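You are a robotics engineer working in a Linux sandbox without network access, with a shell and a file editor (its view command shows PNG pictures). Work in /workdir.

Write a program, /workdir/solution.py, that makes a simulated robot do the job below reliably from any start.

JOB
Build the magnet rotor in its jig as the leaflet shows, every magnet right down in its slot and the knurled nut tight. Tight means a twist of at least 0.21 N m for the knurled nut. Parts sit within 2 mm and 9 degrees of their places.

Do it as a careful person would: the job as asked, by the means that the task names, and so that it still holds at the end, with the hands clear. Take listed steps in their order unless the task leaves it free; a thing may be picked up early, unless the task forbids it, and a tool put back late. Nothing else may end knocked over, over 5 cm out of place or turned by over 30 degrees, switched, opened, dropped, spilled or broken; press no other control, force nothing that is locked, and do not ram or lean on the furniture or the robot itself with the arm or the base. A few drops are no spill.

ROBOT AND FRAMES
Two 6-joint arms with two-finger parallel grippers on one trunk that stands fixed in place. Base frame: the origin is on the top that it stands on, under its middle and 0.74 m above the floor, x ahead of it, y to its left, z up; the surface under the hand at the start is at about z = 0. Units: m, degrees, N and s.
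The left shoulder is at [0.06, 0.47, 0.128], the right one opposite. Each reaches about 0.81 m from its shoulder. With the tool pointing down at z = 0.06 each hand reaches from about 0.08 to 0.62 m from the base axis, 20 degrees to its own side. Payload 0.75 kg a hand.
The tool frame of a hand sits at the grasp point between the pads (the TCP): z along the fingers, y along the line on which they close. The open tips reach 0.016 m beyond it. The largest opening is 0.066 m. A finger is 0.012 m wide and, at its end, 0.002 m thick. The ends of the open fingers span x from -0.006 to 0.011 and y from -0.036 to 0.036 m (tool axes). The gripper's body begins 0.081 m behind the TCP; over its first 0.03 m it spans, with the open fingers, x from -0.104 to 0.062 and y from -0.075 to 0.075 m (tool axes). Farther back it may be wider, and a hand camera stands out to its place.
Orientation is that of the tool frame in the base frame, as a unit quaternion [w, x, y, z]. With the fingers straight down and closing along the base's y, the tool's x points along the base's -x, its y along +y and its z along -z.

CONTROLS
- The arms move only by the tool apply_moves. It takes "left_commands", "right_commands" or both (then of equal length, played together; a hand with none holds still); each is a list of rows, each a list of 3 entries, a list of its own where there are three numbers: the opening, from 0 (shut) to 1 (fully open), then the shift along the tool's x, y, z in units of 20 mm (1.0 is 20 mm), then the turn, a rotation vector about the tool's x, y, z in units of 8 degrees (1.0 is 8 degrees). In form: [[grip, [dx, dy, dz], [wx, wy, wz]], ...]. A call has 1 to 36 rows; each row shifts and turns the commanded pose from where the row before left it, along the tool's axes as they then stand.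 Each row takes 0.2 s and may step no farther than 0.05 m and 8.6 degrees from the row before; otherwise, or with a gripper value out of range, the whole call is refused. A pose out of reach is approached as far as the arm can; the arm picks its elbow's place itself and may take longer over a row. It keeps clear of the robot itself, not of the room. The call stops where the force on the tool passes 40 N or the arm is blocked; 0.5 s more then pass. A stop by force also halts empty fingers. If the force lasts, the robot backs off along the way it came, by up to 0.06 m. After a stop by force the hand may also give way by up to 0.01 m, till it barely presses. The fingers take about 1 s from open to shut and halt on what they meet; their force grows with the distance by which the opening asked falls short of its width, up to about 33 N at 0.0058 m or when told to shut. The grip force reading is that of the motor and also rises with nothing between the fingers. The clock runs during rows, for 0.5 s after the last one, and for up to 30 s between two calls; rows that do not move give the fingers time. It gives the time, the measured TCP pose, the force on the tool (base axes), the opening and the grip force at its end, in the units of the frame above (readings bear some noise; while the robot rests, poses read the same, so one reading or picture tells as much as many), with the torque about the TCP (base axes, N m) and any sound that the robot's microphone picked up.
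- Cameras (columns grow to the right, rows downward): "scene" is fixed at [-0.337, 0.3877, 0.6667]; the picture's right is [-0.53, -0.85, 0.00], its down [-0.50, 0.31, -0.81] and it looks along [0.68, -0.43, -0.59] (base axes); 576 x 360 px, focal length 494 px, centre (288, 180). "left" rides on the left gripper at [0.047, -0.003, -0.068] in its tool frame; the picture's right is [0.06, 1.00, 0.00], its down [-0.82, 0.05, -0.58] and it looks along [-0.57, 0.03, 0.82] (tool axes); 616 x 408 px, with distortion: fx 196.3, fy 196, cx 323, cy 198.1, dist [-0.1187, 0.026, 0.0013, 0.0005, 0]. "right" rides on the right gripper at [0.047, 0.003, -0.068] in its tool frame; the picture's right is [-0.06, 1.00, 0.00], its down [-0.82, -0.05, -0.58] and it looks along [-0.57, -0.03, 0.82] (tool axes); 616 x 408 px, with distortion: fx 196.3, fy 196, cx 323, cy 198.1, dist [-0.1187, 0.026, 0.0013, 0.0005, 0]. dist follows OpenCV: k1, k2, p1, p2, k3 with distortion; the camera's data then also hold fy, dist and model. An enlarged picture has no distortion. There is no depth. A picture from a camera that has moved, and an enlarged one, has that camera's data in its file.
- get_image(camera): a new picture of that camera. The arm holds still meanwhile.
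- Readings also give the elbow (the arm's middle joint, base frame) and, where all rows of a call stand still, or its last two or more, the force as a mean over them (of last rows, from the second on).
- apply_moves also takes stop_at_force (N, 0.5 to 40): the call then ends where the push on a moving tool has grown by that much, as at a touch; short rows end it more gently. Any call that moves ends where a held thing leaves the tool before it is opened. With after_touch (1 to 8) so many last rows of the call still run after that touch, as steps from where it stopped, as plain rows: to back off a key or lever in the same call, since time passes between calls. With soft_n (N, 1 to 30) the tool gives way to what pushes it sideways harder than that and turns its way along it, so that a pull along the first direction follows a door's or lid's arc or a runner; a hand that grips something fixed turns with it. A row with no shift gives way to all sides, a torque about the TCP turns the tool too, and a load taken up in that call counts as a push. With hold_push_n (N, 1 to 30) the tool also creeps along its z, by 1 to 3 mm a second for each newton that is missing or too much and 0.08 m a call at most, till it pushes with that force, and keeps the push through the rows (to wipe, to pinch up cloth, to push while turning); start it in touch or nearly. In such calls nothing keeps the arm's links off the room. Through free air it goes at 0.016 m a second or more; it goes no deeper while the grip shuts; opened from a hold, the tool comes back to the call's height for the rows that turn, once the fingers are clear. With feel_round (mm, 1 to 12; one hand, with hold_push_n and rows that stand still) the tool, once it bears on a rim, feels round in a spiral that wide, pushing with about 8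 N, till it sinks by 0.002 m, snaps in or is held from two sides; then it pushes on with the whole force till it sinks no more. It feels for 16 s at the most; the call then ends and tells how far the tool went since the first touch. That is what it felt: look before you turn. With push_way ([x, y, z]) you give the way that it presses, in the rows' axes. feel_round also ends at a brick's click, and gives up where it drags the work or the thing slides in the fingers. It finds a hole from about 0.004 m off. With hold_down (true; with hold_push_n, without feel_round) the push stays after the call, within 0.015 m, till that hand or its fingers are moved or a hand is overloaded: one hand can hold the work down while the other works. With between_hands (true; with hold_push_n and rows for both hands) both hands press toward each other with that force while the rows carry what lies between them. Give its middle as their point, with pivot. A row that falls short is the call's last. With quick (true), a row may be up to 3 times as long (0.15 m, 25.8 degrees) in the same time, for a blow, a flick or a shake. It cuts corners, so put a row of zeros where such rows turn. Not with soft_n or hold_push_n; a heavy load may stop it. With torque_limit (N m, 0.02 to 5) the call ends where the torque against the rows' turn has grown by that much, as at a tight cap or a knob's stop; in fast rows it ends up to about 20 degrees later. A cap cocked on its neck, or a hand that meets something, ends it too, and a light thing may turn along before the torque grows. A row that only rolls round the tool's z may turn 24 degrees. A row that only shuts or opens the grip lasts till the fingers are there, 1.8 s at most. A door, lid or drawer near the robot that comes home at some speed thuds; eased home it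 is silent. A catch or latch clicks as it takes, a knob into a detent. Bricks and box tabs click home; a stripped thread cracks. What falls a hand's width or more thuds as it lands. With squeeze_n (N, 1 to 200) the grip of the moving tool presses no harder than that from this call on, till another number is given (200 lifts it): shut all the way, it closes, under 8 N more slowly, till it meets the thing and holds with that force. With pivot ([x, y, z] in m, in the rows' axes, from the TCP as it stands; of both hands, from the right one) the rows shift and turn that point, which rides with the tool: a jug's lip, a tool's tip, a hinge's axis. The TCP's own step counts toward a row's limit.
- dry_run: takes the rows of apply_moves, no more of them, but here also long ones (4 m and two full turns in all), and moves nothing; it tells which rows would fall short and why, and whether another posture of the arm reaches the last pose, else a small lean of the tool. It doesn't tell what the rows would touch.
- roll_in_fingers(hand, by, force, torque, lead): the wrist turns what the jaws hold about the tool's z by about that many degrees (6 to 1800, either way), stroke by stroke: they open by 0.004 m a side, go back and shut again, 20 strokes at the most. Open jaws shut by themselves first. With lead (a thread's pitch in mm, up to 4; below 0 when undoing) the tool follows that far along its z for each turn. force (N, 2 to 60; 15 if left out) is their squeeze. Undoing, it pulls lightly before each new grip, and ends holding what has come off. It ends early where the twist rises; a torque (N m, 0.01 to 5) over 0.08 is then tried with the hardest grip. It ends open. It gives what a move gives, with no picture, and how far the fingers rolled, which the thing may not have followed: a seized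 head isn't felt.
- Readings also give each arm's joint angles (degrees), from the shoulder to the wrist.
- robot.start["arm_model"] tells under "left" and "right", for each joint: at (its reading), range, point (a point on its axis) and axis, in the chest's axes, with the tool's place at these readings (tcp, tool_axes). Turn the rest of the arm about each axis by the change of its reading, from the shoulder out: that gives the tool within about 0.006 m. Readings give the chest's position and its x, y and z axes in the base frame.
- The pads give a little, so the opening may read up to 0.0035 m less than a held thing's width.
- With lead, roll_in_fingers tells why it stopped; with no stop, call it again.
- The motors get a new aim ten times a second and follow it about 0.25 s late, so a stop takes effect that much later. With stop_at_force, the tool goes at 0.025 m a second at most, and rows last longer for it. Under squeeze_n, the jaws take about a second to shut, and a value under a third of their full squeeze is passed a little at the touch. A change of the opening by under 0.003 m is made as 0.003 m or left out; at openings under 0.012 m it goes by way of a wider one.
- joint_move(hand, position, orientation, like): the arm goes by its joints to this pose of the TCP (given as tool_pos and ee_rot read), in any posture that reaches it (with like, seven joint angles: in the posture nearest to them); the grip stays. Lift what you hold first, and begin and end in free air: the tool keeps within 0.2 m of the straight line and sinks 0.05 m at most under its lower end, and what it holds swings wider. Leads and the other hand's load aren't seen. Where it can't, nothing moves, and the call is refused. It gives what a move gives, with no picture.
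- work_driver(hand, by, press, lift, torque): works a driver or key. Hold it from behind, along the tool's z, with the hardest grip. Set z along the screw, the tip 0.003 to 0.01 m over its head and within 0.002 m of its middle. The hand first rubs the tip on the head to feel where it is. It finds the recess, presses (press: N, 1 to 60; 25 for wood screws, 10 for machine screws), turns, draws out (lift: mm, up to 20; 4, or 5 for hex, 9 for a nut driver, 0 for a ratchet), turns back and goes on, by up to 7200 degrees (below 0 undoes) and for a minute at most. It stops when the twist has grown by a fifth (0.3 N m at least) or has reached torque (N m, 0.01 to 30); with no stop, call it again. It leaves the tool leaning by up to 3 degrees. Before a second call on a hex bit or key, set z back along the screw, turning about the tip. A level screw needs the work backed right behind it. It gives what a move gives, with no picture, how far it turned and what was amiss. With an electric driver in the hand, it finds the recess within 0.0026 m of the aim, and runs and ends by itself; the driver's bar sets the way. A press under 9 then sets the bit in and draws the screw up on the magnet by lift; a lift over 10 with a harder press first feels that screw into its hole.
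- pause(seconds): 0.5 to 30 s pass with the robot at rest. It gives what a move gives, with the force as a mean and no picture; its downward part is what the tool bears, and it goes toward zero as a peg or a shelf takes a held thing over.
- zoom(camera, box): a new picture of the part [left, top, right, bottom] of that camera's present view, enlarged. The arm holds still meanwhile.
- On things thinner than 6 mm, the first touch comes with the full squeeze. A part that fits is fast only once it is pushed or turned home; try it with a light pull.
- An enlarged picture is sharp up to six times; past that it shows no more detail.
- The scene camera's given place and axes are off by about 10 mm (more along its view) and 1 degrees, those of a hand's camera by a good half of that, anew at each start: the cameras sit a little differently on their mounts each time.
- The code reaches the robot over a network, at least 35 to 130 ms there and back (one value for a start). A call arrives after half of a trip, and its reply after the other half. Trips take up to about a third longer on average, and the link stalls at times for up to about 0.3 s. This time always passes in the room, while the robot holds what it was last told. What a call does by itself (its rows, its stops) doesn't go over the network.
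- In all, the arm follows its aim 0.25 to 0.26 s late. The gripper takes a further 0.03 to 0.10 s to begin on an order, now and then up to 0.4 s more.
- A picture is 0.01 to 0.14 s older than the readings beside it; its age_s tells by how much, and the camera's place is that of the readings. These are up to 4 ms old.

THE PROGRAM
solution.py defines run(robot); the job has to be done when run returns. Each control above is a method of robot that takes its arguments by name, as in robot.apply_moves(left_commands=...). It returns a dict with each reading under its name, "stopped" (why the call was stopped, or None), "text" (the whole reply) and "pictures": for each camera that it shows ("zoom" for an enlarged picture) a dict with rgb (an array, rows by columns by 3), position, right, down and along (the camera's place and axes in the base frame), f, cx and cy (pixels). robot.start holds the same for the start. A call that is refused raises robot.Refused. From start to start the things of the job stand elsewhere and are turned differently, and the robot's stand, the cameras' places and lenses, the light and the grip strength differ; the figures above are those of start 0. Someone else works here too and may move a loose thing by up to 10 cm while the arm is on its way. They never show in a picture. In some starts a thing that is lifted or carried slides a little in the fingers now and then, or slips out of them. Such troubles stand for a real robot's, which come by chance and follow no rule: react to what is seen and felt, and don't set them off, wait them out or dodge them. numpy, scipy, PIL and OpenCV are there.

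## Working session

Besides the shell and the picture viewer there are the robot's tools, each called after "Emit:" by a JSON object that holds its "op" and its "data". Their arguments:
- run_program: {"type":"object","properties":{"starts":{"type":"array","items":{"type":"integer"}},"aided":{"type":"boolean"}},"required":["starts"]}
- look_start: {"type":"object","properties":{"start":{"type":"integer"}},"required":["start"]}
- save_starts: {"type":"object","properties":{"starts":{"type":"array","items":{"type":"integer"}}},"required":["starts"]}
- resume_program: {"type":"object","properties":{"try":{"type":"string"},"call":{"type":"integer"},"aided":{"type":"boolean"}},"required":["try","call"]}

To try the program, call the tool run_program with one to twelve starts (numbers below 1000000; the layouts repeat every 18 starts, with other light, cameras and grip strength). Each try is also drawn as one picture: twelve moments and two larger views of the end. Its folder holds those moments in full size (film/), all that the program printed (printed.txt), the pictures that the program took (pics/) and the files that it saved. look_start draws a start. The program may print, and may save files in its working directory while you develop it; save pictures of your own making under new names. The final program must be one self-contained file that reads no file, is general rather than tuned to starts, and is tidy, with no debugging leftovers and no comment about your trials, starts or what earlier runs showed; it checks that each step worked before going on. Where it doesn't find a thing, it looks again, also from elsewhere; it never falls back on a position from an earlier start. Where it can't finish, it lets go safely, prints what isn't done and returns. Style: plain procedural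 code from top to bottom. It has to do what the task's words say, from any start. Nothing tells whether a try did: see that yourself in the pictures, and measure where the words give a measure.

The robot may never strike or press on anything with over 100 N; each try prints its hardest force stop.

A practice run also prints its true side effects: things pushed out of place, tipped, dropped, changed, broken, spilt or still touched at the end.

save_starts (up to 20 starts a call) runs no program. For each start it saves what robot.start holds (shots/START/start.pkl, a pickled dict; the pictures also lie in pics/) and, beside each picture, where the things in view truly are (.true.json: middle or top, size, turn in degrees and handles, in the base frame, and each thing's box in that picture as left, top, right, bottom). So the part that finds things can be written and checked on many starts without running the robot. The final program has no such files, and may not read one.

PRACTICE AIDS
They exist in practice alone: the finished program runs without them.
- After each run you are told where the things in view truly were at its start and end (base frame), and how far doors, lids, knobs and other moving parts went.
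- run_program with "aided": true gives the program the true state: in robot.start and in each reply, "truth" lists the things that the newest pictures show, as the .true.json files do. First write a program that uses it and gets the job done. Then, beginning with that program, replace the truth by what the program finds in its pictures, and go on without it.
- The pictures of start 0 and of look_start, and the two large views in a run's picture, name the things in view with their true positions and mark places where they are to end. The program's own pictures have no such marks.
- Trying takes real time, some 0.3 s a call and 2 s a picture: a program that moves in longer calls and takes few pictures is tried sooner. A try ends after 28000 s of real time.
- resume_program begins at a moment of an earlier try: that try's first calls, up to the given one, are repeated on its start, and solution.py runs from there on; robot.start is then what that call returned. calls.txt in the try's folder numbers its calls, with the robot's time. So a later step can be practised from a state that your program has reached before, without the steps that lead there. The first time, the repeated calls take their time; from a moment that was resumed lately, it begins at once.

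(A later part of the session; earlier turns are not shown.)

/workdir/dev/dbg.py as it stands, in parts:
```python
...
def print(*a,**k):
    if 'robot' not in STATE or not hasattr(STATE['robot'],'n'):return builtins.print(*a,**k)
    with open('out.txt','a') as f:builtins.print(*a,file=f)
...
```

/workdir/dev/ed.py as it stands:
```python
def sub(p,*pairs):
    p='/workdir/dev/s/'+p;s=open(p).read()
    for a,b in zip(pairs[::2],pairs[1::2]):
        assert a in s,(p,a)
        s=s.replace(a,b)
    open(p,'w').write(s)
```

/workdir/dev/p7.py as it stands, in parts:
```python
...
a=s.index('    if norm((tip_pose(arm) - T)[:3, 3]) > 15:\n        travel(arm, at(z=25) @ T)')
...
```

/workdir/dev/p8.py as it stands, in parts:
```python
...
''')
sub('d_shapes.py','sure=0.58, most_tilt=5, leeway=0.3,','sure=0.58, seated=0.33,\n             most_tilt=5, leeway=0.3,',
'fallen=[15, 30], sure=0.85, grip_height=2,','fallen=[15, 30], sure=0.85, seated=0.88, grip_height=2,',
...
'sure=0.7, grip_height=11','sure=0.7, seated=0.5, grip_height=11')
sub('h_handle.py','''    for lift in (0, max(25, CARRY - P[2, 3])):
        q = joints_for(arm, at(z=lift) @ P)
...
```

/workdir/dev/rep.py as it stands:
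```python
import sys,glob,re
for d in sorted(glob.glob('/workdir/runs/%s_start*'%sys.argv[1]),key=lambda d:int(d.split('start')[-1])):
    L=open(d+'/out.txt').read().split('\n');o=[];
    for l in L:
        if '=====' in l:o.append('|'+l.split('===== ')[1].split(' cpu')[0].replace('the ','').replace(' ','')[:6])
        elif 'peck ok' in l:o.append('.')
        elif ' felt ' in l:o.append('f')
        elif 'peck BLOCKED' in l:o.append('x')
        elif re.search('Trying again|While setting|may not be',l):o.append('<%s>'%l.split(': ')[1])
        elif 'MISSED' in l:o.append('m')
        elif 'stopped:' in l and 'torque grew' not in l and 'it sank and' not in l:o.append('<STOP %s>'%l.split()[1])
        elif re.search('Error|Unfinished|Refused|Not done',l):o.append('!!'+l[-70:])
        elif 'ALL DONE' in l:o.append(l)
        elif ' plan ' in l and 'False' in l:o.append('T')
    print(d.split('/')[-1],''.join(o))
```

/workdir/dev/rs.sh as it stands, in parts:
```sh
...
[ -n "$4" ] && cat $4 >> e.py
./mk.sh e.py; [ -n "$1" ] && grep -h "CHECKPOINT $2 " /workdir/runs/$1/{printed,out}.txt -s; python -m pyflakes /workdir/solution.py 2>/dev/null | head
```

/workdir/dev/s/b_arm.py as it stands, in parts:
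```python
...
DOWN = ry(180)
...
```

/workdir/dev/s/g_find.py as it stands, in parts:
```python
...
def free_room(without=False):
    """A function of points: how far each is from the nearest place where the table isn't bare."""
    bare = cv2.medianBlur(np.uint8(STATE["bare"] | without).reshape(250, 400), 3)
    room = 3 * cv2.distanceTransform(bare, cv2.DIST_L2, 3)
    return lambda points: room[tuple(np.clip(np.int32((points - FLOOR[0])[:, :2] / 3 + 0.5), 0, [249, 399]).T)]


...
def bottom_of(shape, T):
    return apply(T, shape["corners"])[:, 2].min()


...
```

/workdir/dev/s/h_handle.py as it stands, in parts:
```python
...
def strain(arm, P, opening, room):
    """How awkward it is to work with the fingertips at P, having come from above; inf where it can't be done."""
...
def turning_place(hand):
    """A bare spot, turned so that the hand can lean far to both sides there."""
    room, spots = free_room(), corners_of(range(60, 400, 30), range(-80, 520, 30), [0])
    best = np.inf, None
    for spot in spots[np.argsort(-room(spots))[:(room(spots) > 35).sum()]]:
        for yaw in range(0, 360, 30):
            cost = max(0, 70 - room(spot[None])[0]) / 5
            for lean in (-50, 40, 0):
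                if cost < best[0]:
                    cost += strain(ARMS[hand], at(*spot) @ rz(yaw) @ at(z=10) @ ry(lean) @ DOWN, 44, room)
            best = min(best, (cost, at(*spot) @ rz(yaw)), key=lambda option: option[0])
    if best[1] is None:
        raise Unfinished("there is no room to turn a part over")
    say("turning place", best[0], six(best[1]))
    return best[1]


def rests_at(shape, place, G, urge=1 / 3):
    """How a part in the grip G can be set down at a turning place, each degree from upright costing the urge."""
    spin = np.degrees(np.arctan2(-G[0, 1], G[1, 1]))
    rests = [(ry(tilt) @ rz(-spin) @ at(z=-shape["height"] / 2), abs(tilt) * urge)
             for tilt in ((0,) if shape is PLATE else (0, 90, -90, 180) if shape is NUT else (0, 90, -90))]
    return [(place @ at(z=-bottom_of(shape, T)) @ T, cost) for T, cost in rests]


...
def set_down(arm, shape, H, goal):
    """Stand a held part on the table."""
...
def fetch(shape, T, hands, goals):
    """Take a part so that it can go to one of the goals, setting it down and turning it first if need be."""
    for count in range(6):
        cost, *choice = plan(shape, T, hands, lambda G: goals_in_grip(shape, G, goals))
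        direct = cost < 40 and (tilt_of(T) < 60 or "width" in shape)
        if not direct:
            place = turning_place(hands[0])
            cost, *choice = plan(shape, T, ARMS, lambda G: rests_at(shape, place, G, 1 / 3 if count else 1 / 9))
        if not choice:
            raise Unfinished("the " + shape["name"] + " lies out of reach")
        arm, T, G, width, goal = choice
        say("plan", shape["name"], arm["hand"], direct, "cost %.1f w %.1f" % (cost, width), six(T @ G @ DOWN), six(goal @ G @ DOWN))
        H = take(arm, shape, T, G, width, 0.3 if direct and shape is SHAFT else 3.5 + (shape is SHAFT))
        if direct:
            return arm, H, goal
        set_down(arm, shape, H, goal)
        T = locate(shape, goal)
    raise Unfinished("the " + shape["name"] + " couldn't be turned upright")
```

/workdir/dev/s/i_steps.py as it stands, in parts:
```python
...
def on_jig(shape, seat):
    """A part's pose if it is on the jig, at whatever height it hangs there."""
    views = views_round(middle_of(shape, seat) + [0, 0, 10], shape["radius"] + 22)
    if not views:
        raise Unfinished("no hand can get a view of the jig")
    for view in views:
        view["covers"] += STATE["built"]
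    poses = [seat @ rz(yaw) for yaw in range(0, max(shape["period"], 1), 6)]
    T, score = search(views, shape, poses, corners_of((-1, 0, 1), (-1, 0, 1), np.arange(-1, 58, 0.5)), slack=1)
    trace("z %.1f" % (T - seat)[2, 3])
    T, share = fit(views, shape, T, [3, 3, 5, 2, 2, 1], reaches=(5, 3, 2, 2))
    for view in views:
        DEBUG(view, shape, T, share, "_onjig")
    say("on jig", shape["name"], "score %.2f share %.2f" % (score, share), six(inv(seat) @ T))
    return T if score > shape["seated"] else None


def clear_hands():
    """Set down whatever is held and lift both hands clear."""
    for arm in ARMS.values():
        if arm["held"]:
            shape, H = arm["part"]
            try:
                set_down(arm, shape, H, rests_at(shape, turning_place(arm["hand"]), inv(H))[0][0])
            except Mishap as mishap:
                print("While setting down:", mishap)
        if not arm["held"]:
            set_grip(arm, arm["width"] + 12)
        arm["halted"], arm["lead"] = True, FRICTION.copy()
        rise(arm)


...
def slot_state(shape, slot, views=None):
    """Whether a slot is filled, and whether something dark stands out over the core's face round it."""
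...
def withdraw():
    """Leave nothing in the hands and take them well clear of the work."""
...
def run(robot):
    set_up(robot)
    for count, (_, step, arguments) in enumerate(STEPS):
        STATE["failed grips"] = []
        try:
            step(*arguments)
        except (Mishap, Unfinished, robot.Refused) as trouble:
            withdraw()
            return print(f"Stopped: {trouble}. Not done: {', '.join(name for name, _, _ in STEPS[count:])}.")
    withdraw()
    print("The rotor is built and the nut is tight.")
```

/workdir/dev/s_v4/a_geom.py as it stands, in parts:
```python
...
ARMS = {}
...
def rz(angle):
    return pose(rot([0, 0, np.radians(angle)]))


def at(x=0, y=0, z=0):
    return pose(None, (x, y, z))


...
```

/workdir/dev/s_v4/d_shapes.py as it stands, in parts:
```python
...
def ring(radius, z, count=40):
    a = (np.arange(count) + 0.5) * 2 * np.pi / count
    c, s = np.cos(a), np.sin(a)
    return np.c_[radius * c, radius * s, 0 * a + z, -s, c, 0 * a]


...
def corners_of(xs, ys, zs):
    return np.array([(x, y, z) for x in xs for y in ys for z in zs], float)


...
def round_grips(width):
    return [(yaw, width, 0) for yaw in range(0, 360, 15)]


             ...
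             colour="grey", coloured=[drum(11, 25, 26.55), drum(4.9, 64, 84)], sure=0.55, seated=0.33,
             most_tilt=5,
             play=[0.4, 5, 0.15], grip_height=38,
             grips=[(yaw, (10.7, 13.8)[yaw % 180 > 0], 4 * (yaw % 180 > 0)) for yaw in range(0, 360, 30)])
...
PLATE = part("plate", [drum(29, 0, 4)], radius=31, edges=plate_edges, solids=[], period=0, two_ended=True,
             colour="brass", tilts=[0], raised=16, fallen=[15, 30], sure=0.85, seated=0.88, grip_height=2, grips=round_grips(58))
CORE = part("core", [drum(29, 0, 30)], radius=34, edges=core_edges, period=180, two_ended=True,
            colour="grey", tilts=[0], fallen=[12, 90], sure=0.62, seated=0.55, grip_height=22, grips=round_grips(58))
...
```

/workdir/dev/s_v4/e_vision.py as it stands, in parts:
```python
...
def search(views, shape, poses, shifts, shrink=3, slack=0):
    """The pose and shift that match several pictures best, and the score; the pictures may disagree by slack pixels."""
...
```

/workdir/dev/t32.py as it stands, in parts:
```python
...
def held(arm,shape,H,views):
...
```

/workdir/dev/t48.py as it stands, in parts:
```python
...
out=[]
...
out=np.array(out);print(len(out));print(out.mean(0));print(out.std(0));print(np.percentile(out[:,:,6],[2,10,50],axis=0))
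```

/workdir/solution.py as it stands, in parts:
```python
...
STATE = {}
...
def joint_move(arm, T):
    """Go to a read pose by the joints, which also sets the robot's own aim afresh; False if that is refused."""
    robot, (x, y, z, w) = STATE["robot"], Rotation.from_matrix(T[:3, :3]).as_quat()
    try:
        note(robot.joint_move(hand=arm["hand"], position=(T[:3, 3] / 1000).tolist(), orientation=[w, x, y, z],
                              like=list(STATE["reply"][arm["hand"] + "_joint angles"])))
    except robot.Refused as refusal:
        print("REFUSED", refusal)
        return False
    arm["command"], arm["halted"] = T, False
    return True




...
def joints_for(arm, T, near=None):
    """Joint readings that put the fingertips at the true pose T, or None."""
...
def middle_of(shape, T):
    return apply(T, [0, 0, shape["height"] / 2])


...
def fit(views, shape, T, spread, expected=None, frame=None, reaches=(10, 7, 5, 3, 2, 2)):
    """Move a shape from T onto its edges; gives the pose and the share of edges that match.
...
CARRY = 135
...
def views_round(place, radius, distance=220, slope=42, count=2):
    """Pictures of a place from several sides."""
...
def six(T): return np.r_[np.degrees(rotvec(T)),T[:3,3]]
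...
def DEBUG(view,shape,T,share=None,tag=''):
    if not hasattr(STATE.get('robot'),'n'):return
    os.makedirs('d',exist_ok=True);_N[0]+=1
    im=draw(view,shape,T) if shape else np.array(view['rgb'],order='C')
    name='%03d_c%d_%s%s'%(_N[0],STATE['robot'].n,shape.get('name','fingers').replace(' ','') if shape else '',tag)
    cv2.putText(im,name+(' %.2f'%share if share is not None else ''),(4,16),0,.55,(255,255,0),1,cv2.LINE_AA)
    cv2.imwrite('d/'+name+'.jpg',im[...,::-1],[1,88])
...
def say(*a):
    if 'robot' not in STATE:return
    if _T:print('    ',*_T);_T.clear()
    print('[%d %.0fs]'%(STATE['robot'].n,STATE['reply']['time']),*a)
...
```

```bash
cd /workdir/runs; for r in 060_start290 061_start290; do echo $r; awk '/===== the upper plate/,/===== the nut/' $r/out.txt | cut -c1-260; done
```

```text
060_start290
[1169 2295s] ===== the upper plate cpu 328
[1169 2295s] candidates plate 1.03(301,357,18 t0) 0.98(301,356,15 t0) 0.91(300,360,21 t0) 0.51(479,-64,21 t0) 0.47(480,-56,18 t0)
[1175 2313s] confirm plate [301.01 357.12  18.11] tilt 0 score 1.27 share 0.94
[1175 2313s] plan plate left True cost 1.0 w 58.0 [ -0.01  -0.01 -90.00 301.01 357.12  15.01] [ -0.00  -0.00 -179.85 234.32  98.96  68.50]
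     at6 0.6
[1186 2331s] shut [  0.90   0.29   1.87] w 57.2
     1.42/1.36/1.34
[1191 2340s] in hand plate 0.87 [  0.06  -0.69   0.00  -0.34  -0.01   0.12]
     aim 0.5,0.9 aim 0.1,0.2 21:-0.1,-0.4,-0.3 17:0.4,-1.5,0.3 12:0.2,-0.4,0.4 6:0.6,-0.3,0.1 -1:1.3,-0.9,4.0
[1203 2370s] felt [  1.70  -1.33   3.02]
[1203 2370s] peck BLOCKED
     1.43/1.38/1.35
[1209 2378s] in hand plate 0.94 [  0.10  -0.31   0.01  -0.02   0.02  -0.03]
     aim 0.3,0.0 21:0.1,-1.1,-1.2 17:0.4,-1.8,1.3 12:0.6,-1.9,0.6 6:1.1,-1.6,2.1 -1:1.4,-1.4,4.0
[1218 2405s] felt [  0.91  -1.41   2.97]
[1218 2405s] peck BLOCKED
     1.41/1.37/1.34
[1224 2413s] in hand plate 0.92 [  0.03  -0.07   0.02  -0.18  -0.00   0.05]
     aim -0.8,0.2 aim -0.0,0.8 aim 0.3,0.5 21:-0.8,0.3,-0.7 17:-0.2,0.6,-0.3 12:0.1,0.3,-1.7 6:0.3,-0.3,-0.4 -1:1.1,-0.8,3.8
[1239 2446s] felt [ -2.99  -1.21   3.17]
[1239 2446s] peck BLOCKED
     1.41/1.35/1.33
[1245 2454s] in hand plate 0.90 [  0.03  -0.22   0.01  -0.02   0.01  -0.03]
     aim -0.1,0.5 aim -0.3,-0.7 aim -0.7,0.0 aim 0.1,-0.7 21:0.4,-0.8,-3.7 17:-0.1,-0.8,-1.6 12:0.2,-0.5,-1.9 6:0.1,0.0,-2.5 -1:1.0,-0.5,4.3
[1263 2490s] felt [ -2.05  -0.88   1.91]
[1263 2490s] peck ok
     z -0.5
[1271 2503s] on jig plate score 1.13 share 0.76 [  0.17   0.07  -0.00   0.12  -0.15   0.08]
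CHECKPOINT s6 call 1271 t 2502.6
[1271 2503s] ===== the nut cpu 335
061_start290
[844 1492s] ===== the upper plate cpu 162
[844 1492s] candidates plate 1.08(300,269,16 t0) 1.04(299,357,16 t0) 0.97(300,360,19 t0) 0.94(300,271,18 t0) 0.93(299,358,21 t0)
[849 1509s] confirm plate [300.12 357.63  18.14] tilt 0 score 1.28 share 0.78
[849 1509s] plan plate left True cost 1.0 w 58.0 [ -0.00  -0.00 -90.00 300.12 357.63  15.00] [ -0.00  -0.00 -75.10 235.31  99.08  68.50]
     at6 1.3
[860 1526s] shut [  0.12   0.37   0.57] w 57.2
[861 1528s] DROP plate 0 [300.81 358.06  37.92]
Trying again: the part left the fingers (test)
     z -1.0
[871 1544s] on jig plate score 0.61 share 0.50 [  2.17  -1.03   0.00   0.09  -0.03  -0.56]
[875 1554s] confirm plate [301.07 357.59  17.55] tilt 1 score 1.30 share 0.91
[875 1554s] plan plate left True cost 1.3 w 58.0 [ -4.63   4.27  93.51 301.09 357.29  15.33] [  7.20   0.94 -164.95 235.56  99.15  68.51]
     at6 0.9
[886 1576s] shut [  0.64   0.19   0.90] w 57.0
     1.43/1.37/1.35
[892 1592s] in hand plate 0.93 [ -0.25  -0.32  -0.52   0.02  -0.04  -1.04]
     aim 0.3,0.1 21:-0.0,0.8,0.8 17:-0.0,0.3,-0.8 12:-0.3,0.5,-0.4 6:0.0,-0.3,-0.8 -1:0.8,-1.0,4.1
[901 1618s] felt [ -0.37  -0.14   2.92]
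[901 1618s] peck BLOCKED
     1.42/1.38/1.36
[907 1626s] in hand plate 0.91 [  0.10  -3.43   0.37  -0.48  -0.02  -0.14]
     aim -0.7,0.4 aim 0.2,-0.5 21:-0.1,-0.4,0.8 17:-0.2,0.7,0.1 12:-0.2,0.6,0.2 6:-0.2,0.5,0.0 -1:0.6,-0.9,4.0
[919 1656s] felt [ -0.77  -0.03   3.36]
[919 1656s] peck BLOCKED
     1.39/1.34/1.34
[925 1664s] in hand plate 0.90 [  0.20  -0.95   0.79  -0.06   0.04   0.06]
     aim -0.1,0.3 21:0.2,-0.5,-0.6 17:-0.5,0.2,-1.7 12:-0.4,-0.2,-0.9 6:-0.6,0.2,-0.7 -1:-0.1,-1.2,4.1
[934 1690s] felt [ -1.33  -1.27   2.88]
[934 1690s] peck BLOCKED
     1.44/1.38/1.36
[940 1698s] in hand plate 0.94 [ -0.09   0.10  -0.40   0.01  -0.00  -0.06]
     aim 0.4,0.5 aim -1.5,-0.2 aim -0.5,0.1 21:-0.4,0.6,0.4 17:-0.6,1.1,-0.5 12:-0.5,0.1,0.8 6:-0.4,0.5,0.3 -1:0.0,-0.9,4.2
[955 1732s] felt [ -1.73   0.71   3.38]
[955 1732s] peck BLOCKED
     1.39/1.34/1.33
[961 1740s] in hand plate 0.90 [ -0.10   0.69  -1.18   0.09  -0.02  -0.11]
     aim 0.1,0.1 21:0.2,-0.2,-0.9 17:1.0,-0.3,-1.7 12:-0.5,-0.0,-1.1 6:0.1,-0.3,-0.1 -1:-0.5,-0.2,4.8
[970 1767s] felt [ -3.76   0.00   3.83]
[970 1767s] peck BLOCKED
     1.39/1.34/1.34
[976 1774s] in hand plate 0.89 [ -0.48  -0.02  -2.55   0.61   0.01   0.72]
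     aim -0.3,0.6 aim -1.7,0.6 aim -1.3,-0.5 aim 0.2,-0.4 21:-0.4,-0.1,-1.1 17:0.0,0.3,-0.6 12:-0.2,-0.6,-0.0 6:0.1,-0.6,-0.2 -1:0.4,-0.7,3.6
[993 1794s] peck ok
     z -0.5
[1000 1808s] on jig plate score 1.14 share 0.68 [ -0.52  -0.29  -0.00   0.39   0.03   0.38]
CHECKPOINT s6 call 1000 t 1808.5
[1000 1808s] ===== the nut cpu 174
```

```bash
cd /workdir/dev; python rep.py 059; python rep.py 061
```

```text
059_start244 |findin|shaftx.|lowerp.|core.|widemaf.f...|narrow.f..f.|upperp.|nutTTT.|tighte[800 1543s] ALL DONE
059_start246 |findin|shaftT.|lowerp.|coref.|widema.f...|narrowff.fxff..f.|upperp.|nutTT.|tighte[824 1557s] ALL DONE
059_start249 |findin|shaftT.|lowerp.|core.|widema.<the hand didn't get to the jig>xf..x.|narrow.f.f..|upperp.|nut.|tighte[816 1571s] ALL DONE
059_start250 |findin|shaft.|lowerp.|core.|widemaf..f..|narrow..fxf..|upperp.|nut.|tighte[704 1399s] ALL DONE
059_start288 |findin|shaft.|lowerp.|core.|widema.f...|narrow..f..|upperp.|nutTT.|tighte[764 1458s] ALL DONE
059_start289 |findin|shaft.|lowerp.|core.|widema..f..|narrow.f.ff..|upperp.|nutf.|tighte[683 1277s] ALL DONE
059_start290 |findin|shaft.|lowerp.|core.|widemaf.<STOP 292><the part left the fingers>f.ff.<the hand didn't get to the jig>.|narrow..<the fingers didn't get round the narrow magnet>fxf..|upperp.|nut.|tighte[840 1611s] ALL DONE
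059_start291 |findin|shaftxx.|lowerp.|core.|widemaff.<the hand didn't get to the jig><STOP 383><the part left the fingers>!!    raise Unfinished("the " + shape["name"] + " wasn't found")!!<run_path>.Unfinished: the wide magnet wasn't found
059_start292 |findin|shaftx.|lowerp.|core.|widemaf...f.|narrowff...f.|upperp.|nut.|tighte[743 1365s] ALL DONE
059_start293 |findin|shaft.|lowerp.|core.|widemaf....|narrowffx...ff.|upperp.|nut.|tighte[675 1267s] ALL DONE
059_start294 |findin|shaft.|lowerp.|core.|widema..f.f.|narrowff..f.f.|upperp.|nutTT.|tighte[765 1516s] ALL DONE
059_start295 |findin|shaftx.|lowerp.|core.|widema....|narrowf..f..|upperp.|nut.|tighte[725 1416s] ALL DONE
061_start290 |findin|shaft.|lowerp.|core<the part left the fingers (test)>.|widema.<the part left the fingers (test)>T<the fingers didn't get round the wide magnet>TT.f.x.|narrowf.<the part left the fingers (test)>T<the hand didn't get to the narrow magnet><the fingers didn't get round the narrow magnet>T...|upperp<the part left the fingers (test)>fxfxfxfxfx.|nut.|tighte[1154 2200s] ALL DONE
061_start296 |findin|shaft.|lowerp<the part left the fingers (test)><the part left the fingers (test)>.|core.|widemaff.f.<the part left the fingers (test)>T<the fingers didn't get round the wide magnet>T<STOP 453><the fingers didn't get round the wide magnet>T<the fingers missed the wide magnet>Tf.<the wide magnet isn't where it was>TT<the hand didn't get to the bare spot><the hand didn't get to the bare spot><STOP 744><the fingers didn't get round the wide magnet><STOP 840><the fingers didn't get round the wide magnet><the fingers didn't get round the wide magnet><the fingers didn't get round the wide magnet>!!    raise Unfinished("a " + shape["name"] + " isn't in its slot")!!<run_path>.Unfinished: a wide magnet isn't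 in its slot
061_start297 |findin|shaft.|lowerpfx<STOP 182><the part left the fingers>.|core<the part left the fingers (test)>T.|widema<the part left the fingers (test)>T..f.f.|narrowf.<the part left the fingers (test)>T..f.|upperp.|nut<the part left the fingers (test)>.|tighte[1017 1916s] ALL DONE
061_start298 |findin|shaftxxxx.|lowerp.|core<the part left the fingers (test)>f.|widemaf.<the part left the fingers (test)>T..f.|narrowf.<the part left the fingers (test)><STOP 675>.!!    raise Unfinished("the " + shape["name"] + " lies out of reach")!!<run_path>.Unfinished: the narrow magnet lies out of reach
061_start300 |findin|shaftT.|lowerp.|core<the part left the fingers (test)>.|widema.<the part left the fingers (test)>T..f.|narrow...<the part left the fingers (test)>T<the narrow magnet isn't where it was>T.|upperp.|nutT<the nut isn't where it was>TT<the part left the fingers (test)>TT.|tighte[1248 2490s] ALL DONE
061_start303 |findin|shaftTxx.|lowerp<the part left the fingers (test)>.|coref.|widema<the part left the fingers (test)>TTTTTT!!ise Unfinished("the " + shape["name"] + " couldn't be turned upright")!!<run_path>.Unfinished: the wide magnet couldn't be turned upright
061_start304 |findin|shaft.|lowerp.|core<the part left the fingers (test)>.|widema.f..<the part left the fingers (test)><the wide magnet sits askew in the fingers>fxf.fxf.|narrowf..<the part left the fingers (test)>..|upperp<the part left the fingers (test)>.|nutx.|tightemmm[1053 1976s] ALL DONE
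061_start305 |findin|shaftT<the part left the fingers (test)>TT.|lowerp.|core.|widemaf.<the part left the fingers (test)>Tf...|narrowf.<the part left the fingers (test)>Tf.f.f.|upperpf.|nut<the part left the fingers (test)>.|tighte[1009 2069s] ALL DONE
```

```bash
cd /workdir/runs; python - <<'E'
import glob,re
for d in sorted(glob.glob('05[3-9]_start*')+glob.glob('06[01]_start*')):
    try:L=open(d+'/out.txt').read().split('\n')
    except: continue
    step='';o={}
    for l in L:
        if '=====' in l: step=l.split('===== ')[1].split(' cpu')[0]
        if step in('the lower plate','the core','the upper plate','the nut'):
            m=re.findall(r' -1:(\S+),(\S+),(\S+)',l)
            if m:o.setdefault(step,[]).append('%.1f'%(float(m[0][2])-.8))
            m=re.search(r'felt \[(.*)\]',l)
            if m:o.setdefault(step,[]).append('f'+m.group(1).split()[-1][:-1])
            m=re.search(r'shut \[(.*)\]',l)
            if m and 'plate' in step:o.setdefault(step,[]).append('(s'+m.group(1).split()[-1][:-1]+')')
    if 'the upper plate' in o:print(d[:3],d[-3:],' | '.join(' '.join(v) for v in o.values()))
E
```

```text
053 239 (s-0.4) -0.4 | 0.1 | (s-0.1) 1.9 | -0.3
053 243 (s0.5) f-0.9 | 0.2 | (s-0.2) 1.4 | 0.9
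053 244 (s1.2) -0.6 | 0.8 | (s0.5) 1.2
053 245 (s-0.8) -0.5 | 0.4 | (s0.4) 2.0 | 0.1
053 247 (s-0.3) -0.4 | 0.8 | (s0.5) 1.8 | 0.0
053 248 (s0.5) -0.2 | 0.5 | (s0.2) 2.5 | 0.0
053 251 (s-1.0) 0.4 | 0.5 | (s1.2) 2.3 | f-1.1
059 244 (s0.0) 1.1 | 1.2 | (s0.5) 2.4 | 1.4 1.8 1.2 0.8
059 246 (s0.3) 0.1 | f0.2 | (s0.4) 1.9 | 2.4 1.2 -1.4
059 249 (s-0.0) 0.9 | 0.5 | (s0.7) 2.6 | 0.3
059 250 (s-0.3) 0.5 | 0.2 | (s1.0) 2.6 | 0.3
059 288 (s1.1) 0.0 | 0.8 | (s0.1) 1.0 | 0.9 1.1 0.3
059 289 (s-0.1) 0.5 | 1.0 | (s0.1) 2.3 | 2.8 f-0.9
059 290 (s-0.3) -0.1 | 0.6 | (s0.7) 2.0 | 0.1
059 292 (s-0.2) -0.5 | 0.6 | (s1.1) 2.3 | 0.2
059 293 (s-0.0) -0.8 | 0.5 | (s0.1) 2.1 | 0.0
059 294 (s-0.0) -0.1 | 0.6 | (s0.3) 1.5 | 0.8 0.8 0.2
059 295 (s0.5) -0.3 | 0.3 | (s0.8) 1.6 | -0.2
060 290 (s0.0) -0.2 | 0.9 | (s1.8) 3.2 f3.0 3.2 f2.9 3.0 f3.1 3.5 f1.9
060 291 (s-0.4) -0.5 | 0.6 | (s-0.4) 1.6
060 297 (s0.2) 1.9 | 2.0 | (s-0.0) 1.6
060 299 (s0.3) -0.1 | f0.9 | (s-0.3) 1.3 | 0.7
060 301 (s0.3) -0.9 | 0.5 | (s-0.5) 2.1 | -0.5
060 302 (s0.3) -0.2 | 0.5 | (s0.0) 2.2 | 0.9
061 290 (s-0.0) 0.2 | 0.4 | (s0.5) (s0.9) 3.3 f2.9 3.2 f3.3 3.3 f2.8 3.4 f3.3 4.0 f3.8 2.8 | 0.3
061 297 (s0.9) f15.9 (s-0.7) -0.4 | 1.0 | (s-0.2) 1.2 | -0.1
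061 300 (s0.2) -0.9 | 0.5 | (s0.5) 1.4 | 1.8 0.3 -0.3 0.7 1.2
061 304 (s0.3) -0.4 | 1.5 | (s-0.8) (s0.2) 1.0 | 6.1 0.4
061 305 (s0.0) 1.3 | 0.7 | (s0.7) 3.1 f2.0 | -0.1
```

```bash
cd /workdir/runs; awk '/===== the wide/,0' 061_start303/out.txt | grep -E "plan|turning|confirm|in hand" | cut -c1-200 | head -40
```

```text
[315 624s] confirm tray [213.50 -123.33  14.80] tilt 0 score 1.14 share 0.90
[315 624s] plan wide magnet right True cost 11.2 w 18.9 [ -0.04 -25.01  -0.15 244.94 -57.41  25.29] [ 19.58 -19.62  88.30 187.11  88.05  60.78]
[348 687s] confirm wide magnet [249.02 -62.01  21.05] tilt 59 score 0.52 share 0.31
[359 727s] confirm wide magnet [257.63  69.78   8.58] tilt 89 score 1.22 share 0.92
[359 727s] turning place 64.9582708445166 [  0.00   0.00 120.00 330.00 -80.00   0.00]
[359 727s] plan wide magnet right False cost 33.4 w 4.8 [ 21.32  19.55 -95.44 256.66  62.14   6.81] [-26.11  15.07 117.76 326.13 -73.30   6.73]
[378 776s] in hand wide magnet 0.88 [  0.07   2.58  -0.27  -1.19  -0.05   3.39]
[389 796s] confirm wide magnet [330.00 -80.00   8.96] tilt 90 score 1.24 share 1.00
[389 796s] turning place 61.822911557254635 [  0.00   0.00 120.00 330.00 -80.00   0.00]
[389 796s] plan wide magnet right False cost 49.0 w 4.8 [-30.40  19.00 116.25 335.08 -89.18   6.89] [-31.29  18.07 116.78 335.25 -89.09   6.85]
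[409 831s] in hand wide magnet 0.75 [  0.18  -9.80  -0.27  -3.78  -0.12   2.84]
[420 852s] confirm wide magnet [330.10 -80.17  10.18] tilt 90 score 1.23 share 0.98
[420 852s] turning place 61.822911557254635 [  0.00   0.00 120.00 330.00 -80.00   0.00]
[420 852s] plan wide magnet right False cost 49.0 w 4.8 [-30.35  18.49 116.79 326.34 -73.65   7.06] [-31.29  18.07 116.78 326.25 -73.50   6.85]
[437 884s] in hand wide magnet 0.94 [  0.02  13.38  -0.17  -0.12  -0.02   3.17]
[448 904s] confirm wide magnet [328.83 -78.79  10.05] tilt 91 score 1.23 share 0.81
[448 904s] turning place 61.822911557254635 [  0.00   0.00 120.00 330.00 -80.00   0.00]
[448 904s] plan wide magnet right False cost 48.9 w 4.8 [-29.89  18.16 117.19 325.03 -72.27   7.24] [-31.29  18.07 116.78 326.25 -73.50   6.85]
[465 935s] in hand wide magnet 0.97 [  0.58   0.52  -0.42  -1.08   0.01   1.41]
[476 955s] confirm wide magnet [329.78 -80.08  10.72] tilt 91 score 1.22 share 0.99
[476 955s] turning place 61.822911557254635 [  0.00   0.00 120.00 330.00 -80.00   0.00]
[476 955s] plan wide magnet right False cost 49.0 w 4.8 [-30.34  18.37 117.03 326.00 -73.58   7.08] [-31.29  18.07 116.78 326.25 -73.50   6.85]
[493 986s] in hand wide magnet 0.92 [ -0.32  -0.32   0.18  -0.83   0.07   0.04]
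[504 1007s] confirm wide magnet [330.38 -78.53   8.87] tilt 90 score 1.22 share 0.99
[504 1007s] turning place 61.822911557254635 [  0.00   0.00 120.00 330.00 -80.00   0.00]
[504 1007s] plan wide magnet right False cost 49.0 w 4.8 [-30.65  18.76 117.11 335.60 -87.63   6.89] [-31.29  18.07 116.78 335.25 -89.09   6.85]
[521 1039s] in hand wide magnet 0.89 [  0.31  -2.54   0.93  -3.29   0.20   3.70]
[532 1058s] confirm wide magnet [329.84 -79.84   8.56] tilt 90 score 1.23 share 1.00
```

```bash
cd /workdir/dev; cp -r s s_v5; python - <<'E'
from ed import sub
sub('h_handle.py','range(-80, 520, 30), [0])','range(-380, 520, 30), [0])',
 'direct = cost < 40 and','direct = cost < 40 + 10 * count and')
sub('d_shapes.py','seated=0.88, grip_height=2, ','seated=0.88, grip_height=2.8, ')
sub('i_steps.py','''def clear_hands():
    """Set down whatever is held and lift both hands clear."""
    for arm in ARMS.values():
        if arm["held"]:
            shape, H = arm["part"]
            try:
                set_down(arm, shape, H, rests_at(shape, turning_place(arm["hand"]), inv(H))[0][0])
            except Mishap as mishap:
                print("While setting down:", mishap)
''','''def put_away(arm):
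    """Set the held part down on a bare spot: in one of its resting poses if the grip allows, else as it is held."""
    (shape, H), place, room = arm["part"], turning_place(arm["hand"]), free_room()
    as_held, rests = at(z=-bottom_of(shape, DOWN @ H)) @ DOWN @ H, []
    for spot in (place @ rz(yaw) for yaw in range(0, 360, 30)):
        rests += rests_at(shape, spot, inv(H), 1 / 9) + [(spot @ as_held, 60)]
    goal = min(rests, key=lambda rest: rest[1] + strain(arm, rest[0] @ inv(H), arm["held"] + 10, room))[0]
    set_down(arm, shape, H, goal)


def clear_hands():
    """Set down whatever is held and lift both hands clear."""
    for arm in ARMS.values():
        for _ in range(3):
            try:
                if arm["held"]:
                    put_away(arm)
            except Mishap as mishap:
                print("While setting down:", mishap)
''')
E
./rs.sh; grep -n "DEBUG\|say(\|trace(\|checkpoint\|print(\|six(" s/*.py
```

```text
s/b_arm.py:136:        print("REFUSED", refusal)
s/f_calib.py:72:        DEBUG(view, JIG, T, share)
s/f_calib.py:132:            DEBUG(view, JIG, seen, share)
s/f_calib.py:139:    DEBUG(dict(finger_views[0], camera=np.eye(4), covers=[]), finger_shape(arm["width"]), fingers, share)
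s/f_calib.py:141:    say("calibrated", len(sights), "%.2f %.2f" % (share, miss))
s/g_find.py:84:                        DEBUG(views[-1], None, None, tag="survey")
s/g_find.py:183:    say("candidates", shape["name"], *["%.2f(%d,%d,%d t%d)" % (s, *middle_of(shape, T), tilt_of(T)) for T, s in found[:5]])
s/g_find.py:219:        DEBUG(view, shape, T, share)
s/g_find.py:233:    DEBUG(view, shape, T, share)
s/g_find.py:253:        say("confirm", shape["name"], middle_of(shape, T), "tilt %.0f score %.2f share %.2f" % (tilt_of(T), score, share))
s/h_handle.py:97:    say("turning place", best[0], six(best[1]))
s/h_handle.py:131:    trace("at6 %.1f" % norm((tip_pose(arm) - T @ G)[:3, 3] - 6 * back))
s/h_handle.py:142:    say("shut", miss, "w %.1f" % arm["width"])
s/h_handle.py:173:    trace("/".join("%.2f" % one[0] for one in found))
s/h_handle.py:176:        DEBUG(view, shape, T, share, "_held")
s/h_handle.py:177:    say("in hand", shape["name"], "%.2f" % share, six(inv(tip) @ T @ inv(H)))
s/h_handle.py:195:        trace("%.0f:%.1f,%.1f,%.1f" % (height, *(tip_pose(arm) - at(z=height) @ T)[:3, 3]))
s/h_handle.py:232:        say("plan", shape["name"], arm["hand"], direct, "cost %.1f w %.1f" % (cost, width), six(T @ G @ DOWN), six(goal @ G @ DOWN))
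s/i_steps.py:37:        say("post", six(post))
s/i_steps.py:49:    DEBUG(view, socket, T, share)
s/i_steps.py:50:    trace("socket %.2f %.1f,%.1f,%.1f,%.1f" % (share, *six(inv(STATE[socket["name"]]) @ T)[2:]))
s/i_steps.py:75:        trace("aim %.1f,%.1f" % tuple((tip_pose(arm) - T)[:2, 3]))
s/i_steps.py:86:            say("felt", (tip_pose(arm) - T)[:3, 3])
s/i_steps.py:88:        say("peck ok")
s/i_steps.py:90:    say("peck BLOCKED")
s/i_steps.py:123:    trace("z %.1f" % (T - seat)[2, 3])
s/i_steps.py:126:        DEBUG(view, shape, T, share, "_onjig")
s/i_steps.py:127:    say("on jig", shape["name"], "score %.2f share %.2f" % (score, share), six(inv(seat) @ T))
s/i_steps.py:149:                print("While setting down:", mishap)
s/i_steps.py:166:            print("Trying again:", mishap)
s/i_steps.py:194:    say("slot %.2f" % np.median(inside), *beside)
s/i_steps.py:232:            print("Trying again:", mishap)
s/i_steps.py:248:        checkpoint("m%d_%d" % (radius, yaw))
s/i_steps.py:268:            say("nut grip", miss, (tip_pose(arm) - T)[:3, 3], "q5 %.0f w %.1f" % (np.degrees(arm["q"][5]), arm["width"]))
s/i_steps.py:272:        say("nut grip MISSED", miss)
s/i_steps.py:289:    say("twists", twists, arm["width"])
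s/i_steps.py:304:        say("turned %.0f height %.1f" % (np.degrees(first - arm["q"][5]), height), free, STATE["reply"]["left_moment"])
s/i_steps.py:353:        print("The hands may not be clear:", trouble)
s/i_steps.py:364:            return print(f"Stopped: {trouble}. Not done: {', '.join(name for name, _, _ in STEPS[count:])}.")
s/i_steps.py:366:    print("The rotor is built and the nut is tight.")
```

```bash
cd /workdir/dev; python - <<'E'
from ed import sub
sub('i_steps.py','''        except (Mishap, Unfinished, robot.Refused) as trouble:
            withdraw()''','''        except (Mishap, Unfinished, robot.Refused, ValueError, IndexError) as trouble:
            withdraw()''',
'''    T, share = fit(views, shape, T, [3, 3, 5, 2, 2, 1], reaches=(5, 3, 2, 2))
    for view in views:
        DEBUG(view, shape, T, share, "_onjig")
    say("on jig", shape["name"], "score %.2f share %.2f" % (score, share), six(inv(seat) @ T))
''','''    T = fit(views, shape, T, [3, 3, 5, 2, 2, 1], reaches=(5, 3, 2, 2))[0]
    for view in views:
        DEBUG(view, shape, T, None, "_onjig")
    say("on jig", shape["name"], "score %.2f" % score, six(inv(seat) @ T))
''')
E
cat > strip.py <<'E'
import glob,re,subprocess
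parts=[open(f).read().strip('\n') for f in sorted(glob.glob('/workdir/dev/s/*.py'))]
s='\n\n\n'.join(parts)+'\n'
s=re.sub(r'\n *for view in views:\n *DEBUG\(.*','',s)
s=re.sub(r'\n *(DEBUG|say|trace|checkpoint)\(.*','',s)
s=s.replace(' as refusal:\n        print("REFUSED", refusal)',':')
s=re.sub(r'\n{4,}','\n\n\n',s)
open('/workdir/solution.py','w').write(s)
for i,l in enumerate(s.split('\n'),1):
    if len(l)>120:print(i,len(l),l)
print(subprocess.run('python -m pyflakes /workdir/solution.py; python -m pycodestyle --max-line-length=120 /workdir/solution.py | head; wc /workdir/solution.py',shell=True,capture_output=True,text=True))
E
python strip.py; python - <<'E'
import ast,re
s=open('/workdir/solution.py').read();t=ast.parse(s)
names=[n.name for n in t.body if isinstance(n,(ast.FunctionDef,ast.ClassDef))]+[x.id for n in t.body if isinstance(n,ast.Assign) for x in n.targets if isinstance(x,ast.Name)]
print([n for n in names if len(re.findall(r'\b%s\b'%n,s))<2])
for f in ast.walk(t):
    if isinstance(f,ast.FunctionDef):
        st={n.id for n in ast.walk(f) if isinstance(n,ast.Name) and isinstance(n.ctx,ast.Store)}|{a.arg for a in f.args.args}
        ld={n.id for n in ast.walk(f) if isinstance(n,ast.Name) and isinstance(n.ctx,ast.Load)}
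        if st-ld-{'_'}:print(f.name,st-ld-{'_'})
E
```

```text
384 125     return np.vstack([ring(radius, z, 24)[:, :3] for z in (low, high)]).clip([-1e3, -flats / 2, -1e3], [1e3, flats / 2, 1e3])
492 131              colour="brass", tilts=[0], raised=16, fallen=[15, 30], sure=0.85, seated=0.88, grip_height=2.8, grips=round_grips(58))
839 121     """Solve for the joint offsets, the camera's mount and the jig's pose in the arm's own frame; gives the mean miss."""
1197 124                      + [corners_of((30, 60), (-20, 20), [-73]), corners_of(range(-108, 73, 20), range(-75, 76, 25), [-96])])
1223 122     if P[2, 2] > -0.99 and any(joints_for(arm, at(z=lift) @ back, q) is None for lift in (0, max(0, CARRY - back[2, 3]))):
1632 122         if slot_state(shape, slot, views_round(middle_of(CORE, STATE["core"] @ at(z=15)), 42, slope=30)) == (True, False):
CompletedProcess(args='python -m pyflakes /workdir/solution.py; python -m pycodestyle --max-line-length=120 /workdir/solution.py | head; wc /workdir/solution.py', returncode=0, stdout=' 1759 11018 81729 /workdir/solution.py\n', stderr='
python3.13: No module named pyflakes\n
python3.13: No module named pycodestyle\n')
[]
jig_edges {'eye'}
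```

```bash
cd /workdir/dev; python - <<'E'
from ed import sub
sub('d_shapes.py','''    return np.vstack([ring(radius, z, 24)[:, :3] for z in (low, high)]).clip([-1e3, -flats / 2, -1e3], [1e3, flats / 2, 1e3])''',
'''    corners = np.vstack([ring(radius, z, 24)[:, :3] for z in (low, high)])
    return corners.clip([-1e3, -flats / 2, -1e3], [1e3, flats / 2, 1e3])''',
'''seated=0.88, grip_height=2.8, grips=round_grips(58))''','''seated=0.88, grip_height=2.8,
             grips=round_grips(58))''',
'''             most_tilt=5,
             play=[0.4, 5, 0.15], grip_height=38,''','''             most_tilt=5, play=[0.4, 5, 0.15], grip_height=38,''')
sub('f_calib.py',"Solve for the joint offsets, the camera's mount and the jig's pose in the arm's own frame; gives the mean miss.","Solve for the joint offsets, the camera's mount and the arm's place beside the jig; gives the mean miss.")
sub('h_handle.py','''                     + [corners_of((30, 60), (-20, 20), [-73]), corners_of(range(-108, 73, 20), range(-75, 76, 25), [-96])])''',
'''                     + [corners_of((30, 60), (-20, 20), [-73]),
                        corners_of(range(-108, 73, 20), range(-75, 76, 25), [-96])])''',
'''    if P[2, 2] > -0.99 and any(joints_for(arm, at(z=lift) @ back, q) is None for lift in (0, max(0, CARRY - back[2, 3]))):
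''','''    lifts = (0, max(0, CARRY - back[2, 3]))
    if P[2, 2] > -0.99 and any(joints_for(arm, at(z=lift) @ back, q) is None for lift in lifts):
''')
sub('i_steps.py','''        if slot_state(shape, slot, views_round(middle_of(CORE, STATE["core"] @ at(z=15)), 42, slope=30)) == (True, False):
            return
''','''        filled, proud = slot_state(shape, slot, views_round(middle_of(CORE, STATE["core"] @ at(z=15)), 42, slope=30))
        if filled and not proud:
            return
''')
E
cat > strip.py <<'E'
import glob,re,ast,symtable,builtins
parts=[open(f).read().strip('\n') for f in sorted(glob.glob('/workdir/dev/s/*.py'))]
s='\n\n\n'.join(parts)+'\n'
s=re.sub(r'\n *for view in views:\n *DEBUG\(.*','',s)
s=re.sub(r'\n *(DEBUG|say|trace|checkpoint)\(.*','',s)
s=s.replace(' as refusal:\n        print("REFUSED", refusal)',':')
s=re.sub(r'\n{4,}','\n\n\n',s)
open('/workdir/solution.py','w').write(s)
for i,l in enumerate(s.split('\n'),1):
    if len(l)>120:print('long',i,len(l),l)
t=ast.parse(s);g={};exec(compile(s,'solution','exec'),g)
names=[n.name for n in t.body if isinstance(n,(ast.FunctionDef,ast.ClassDef))]+[x.id for n in t.body if isinstance(n,ast.Assign) for x in n.targets if isinstance(x,ast.Name)]
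print('unused',[n for n in names if len(re.findall(r'\b%s\b'%n,s))<2])
for f in ast.walk(t):
    if isinstance(f,ast.FunctionDef):
        st={n.id for n in ast.walk(f) if isinstance(n,ast.Name) and isinstance(n.ctx,ast.Store)}|{a.arg for a in f.args.args}
        ld={n.id for n in ast.walk(f) if isinstance(n,ast.Name) and isinstance(n.ctx,ast.Load)}
        if st-ld-{'_','eye'}:print('unused local',f.name,st-ld-{'_'})
def walk(tb):
    for y in tb.get_symbols():
        if y.is_global() and y.is_referenced() and y.get_name() not in g and not hasattr(builtins,y.get_name()):print('UNDEFINED',tb.get_name(),y.get_name())
    for c in tb.get_children():walk(c)
walk(symtable.symtable(s,'s','exec'));print(len(s.split('\n')),'lines')
E
python strip.py; ./rs.sh
```

```text
unused []
UNDEFINED top yaw
UNDEFINED top shape
UNDEFINED top y
UNDEFINED top x
UNDEFINED top T
UNDEFINED top z
1764 lines
```

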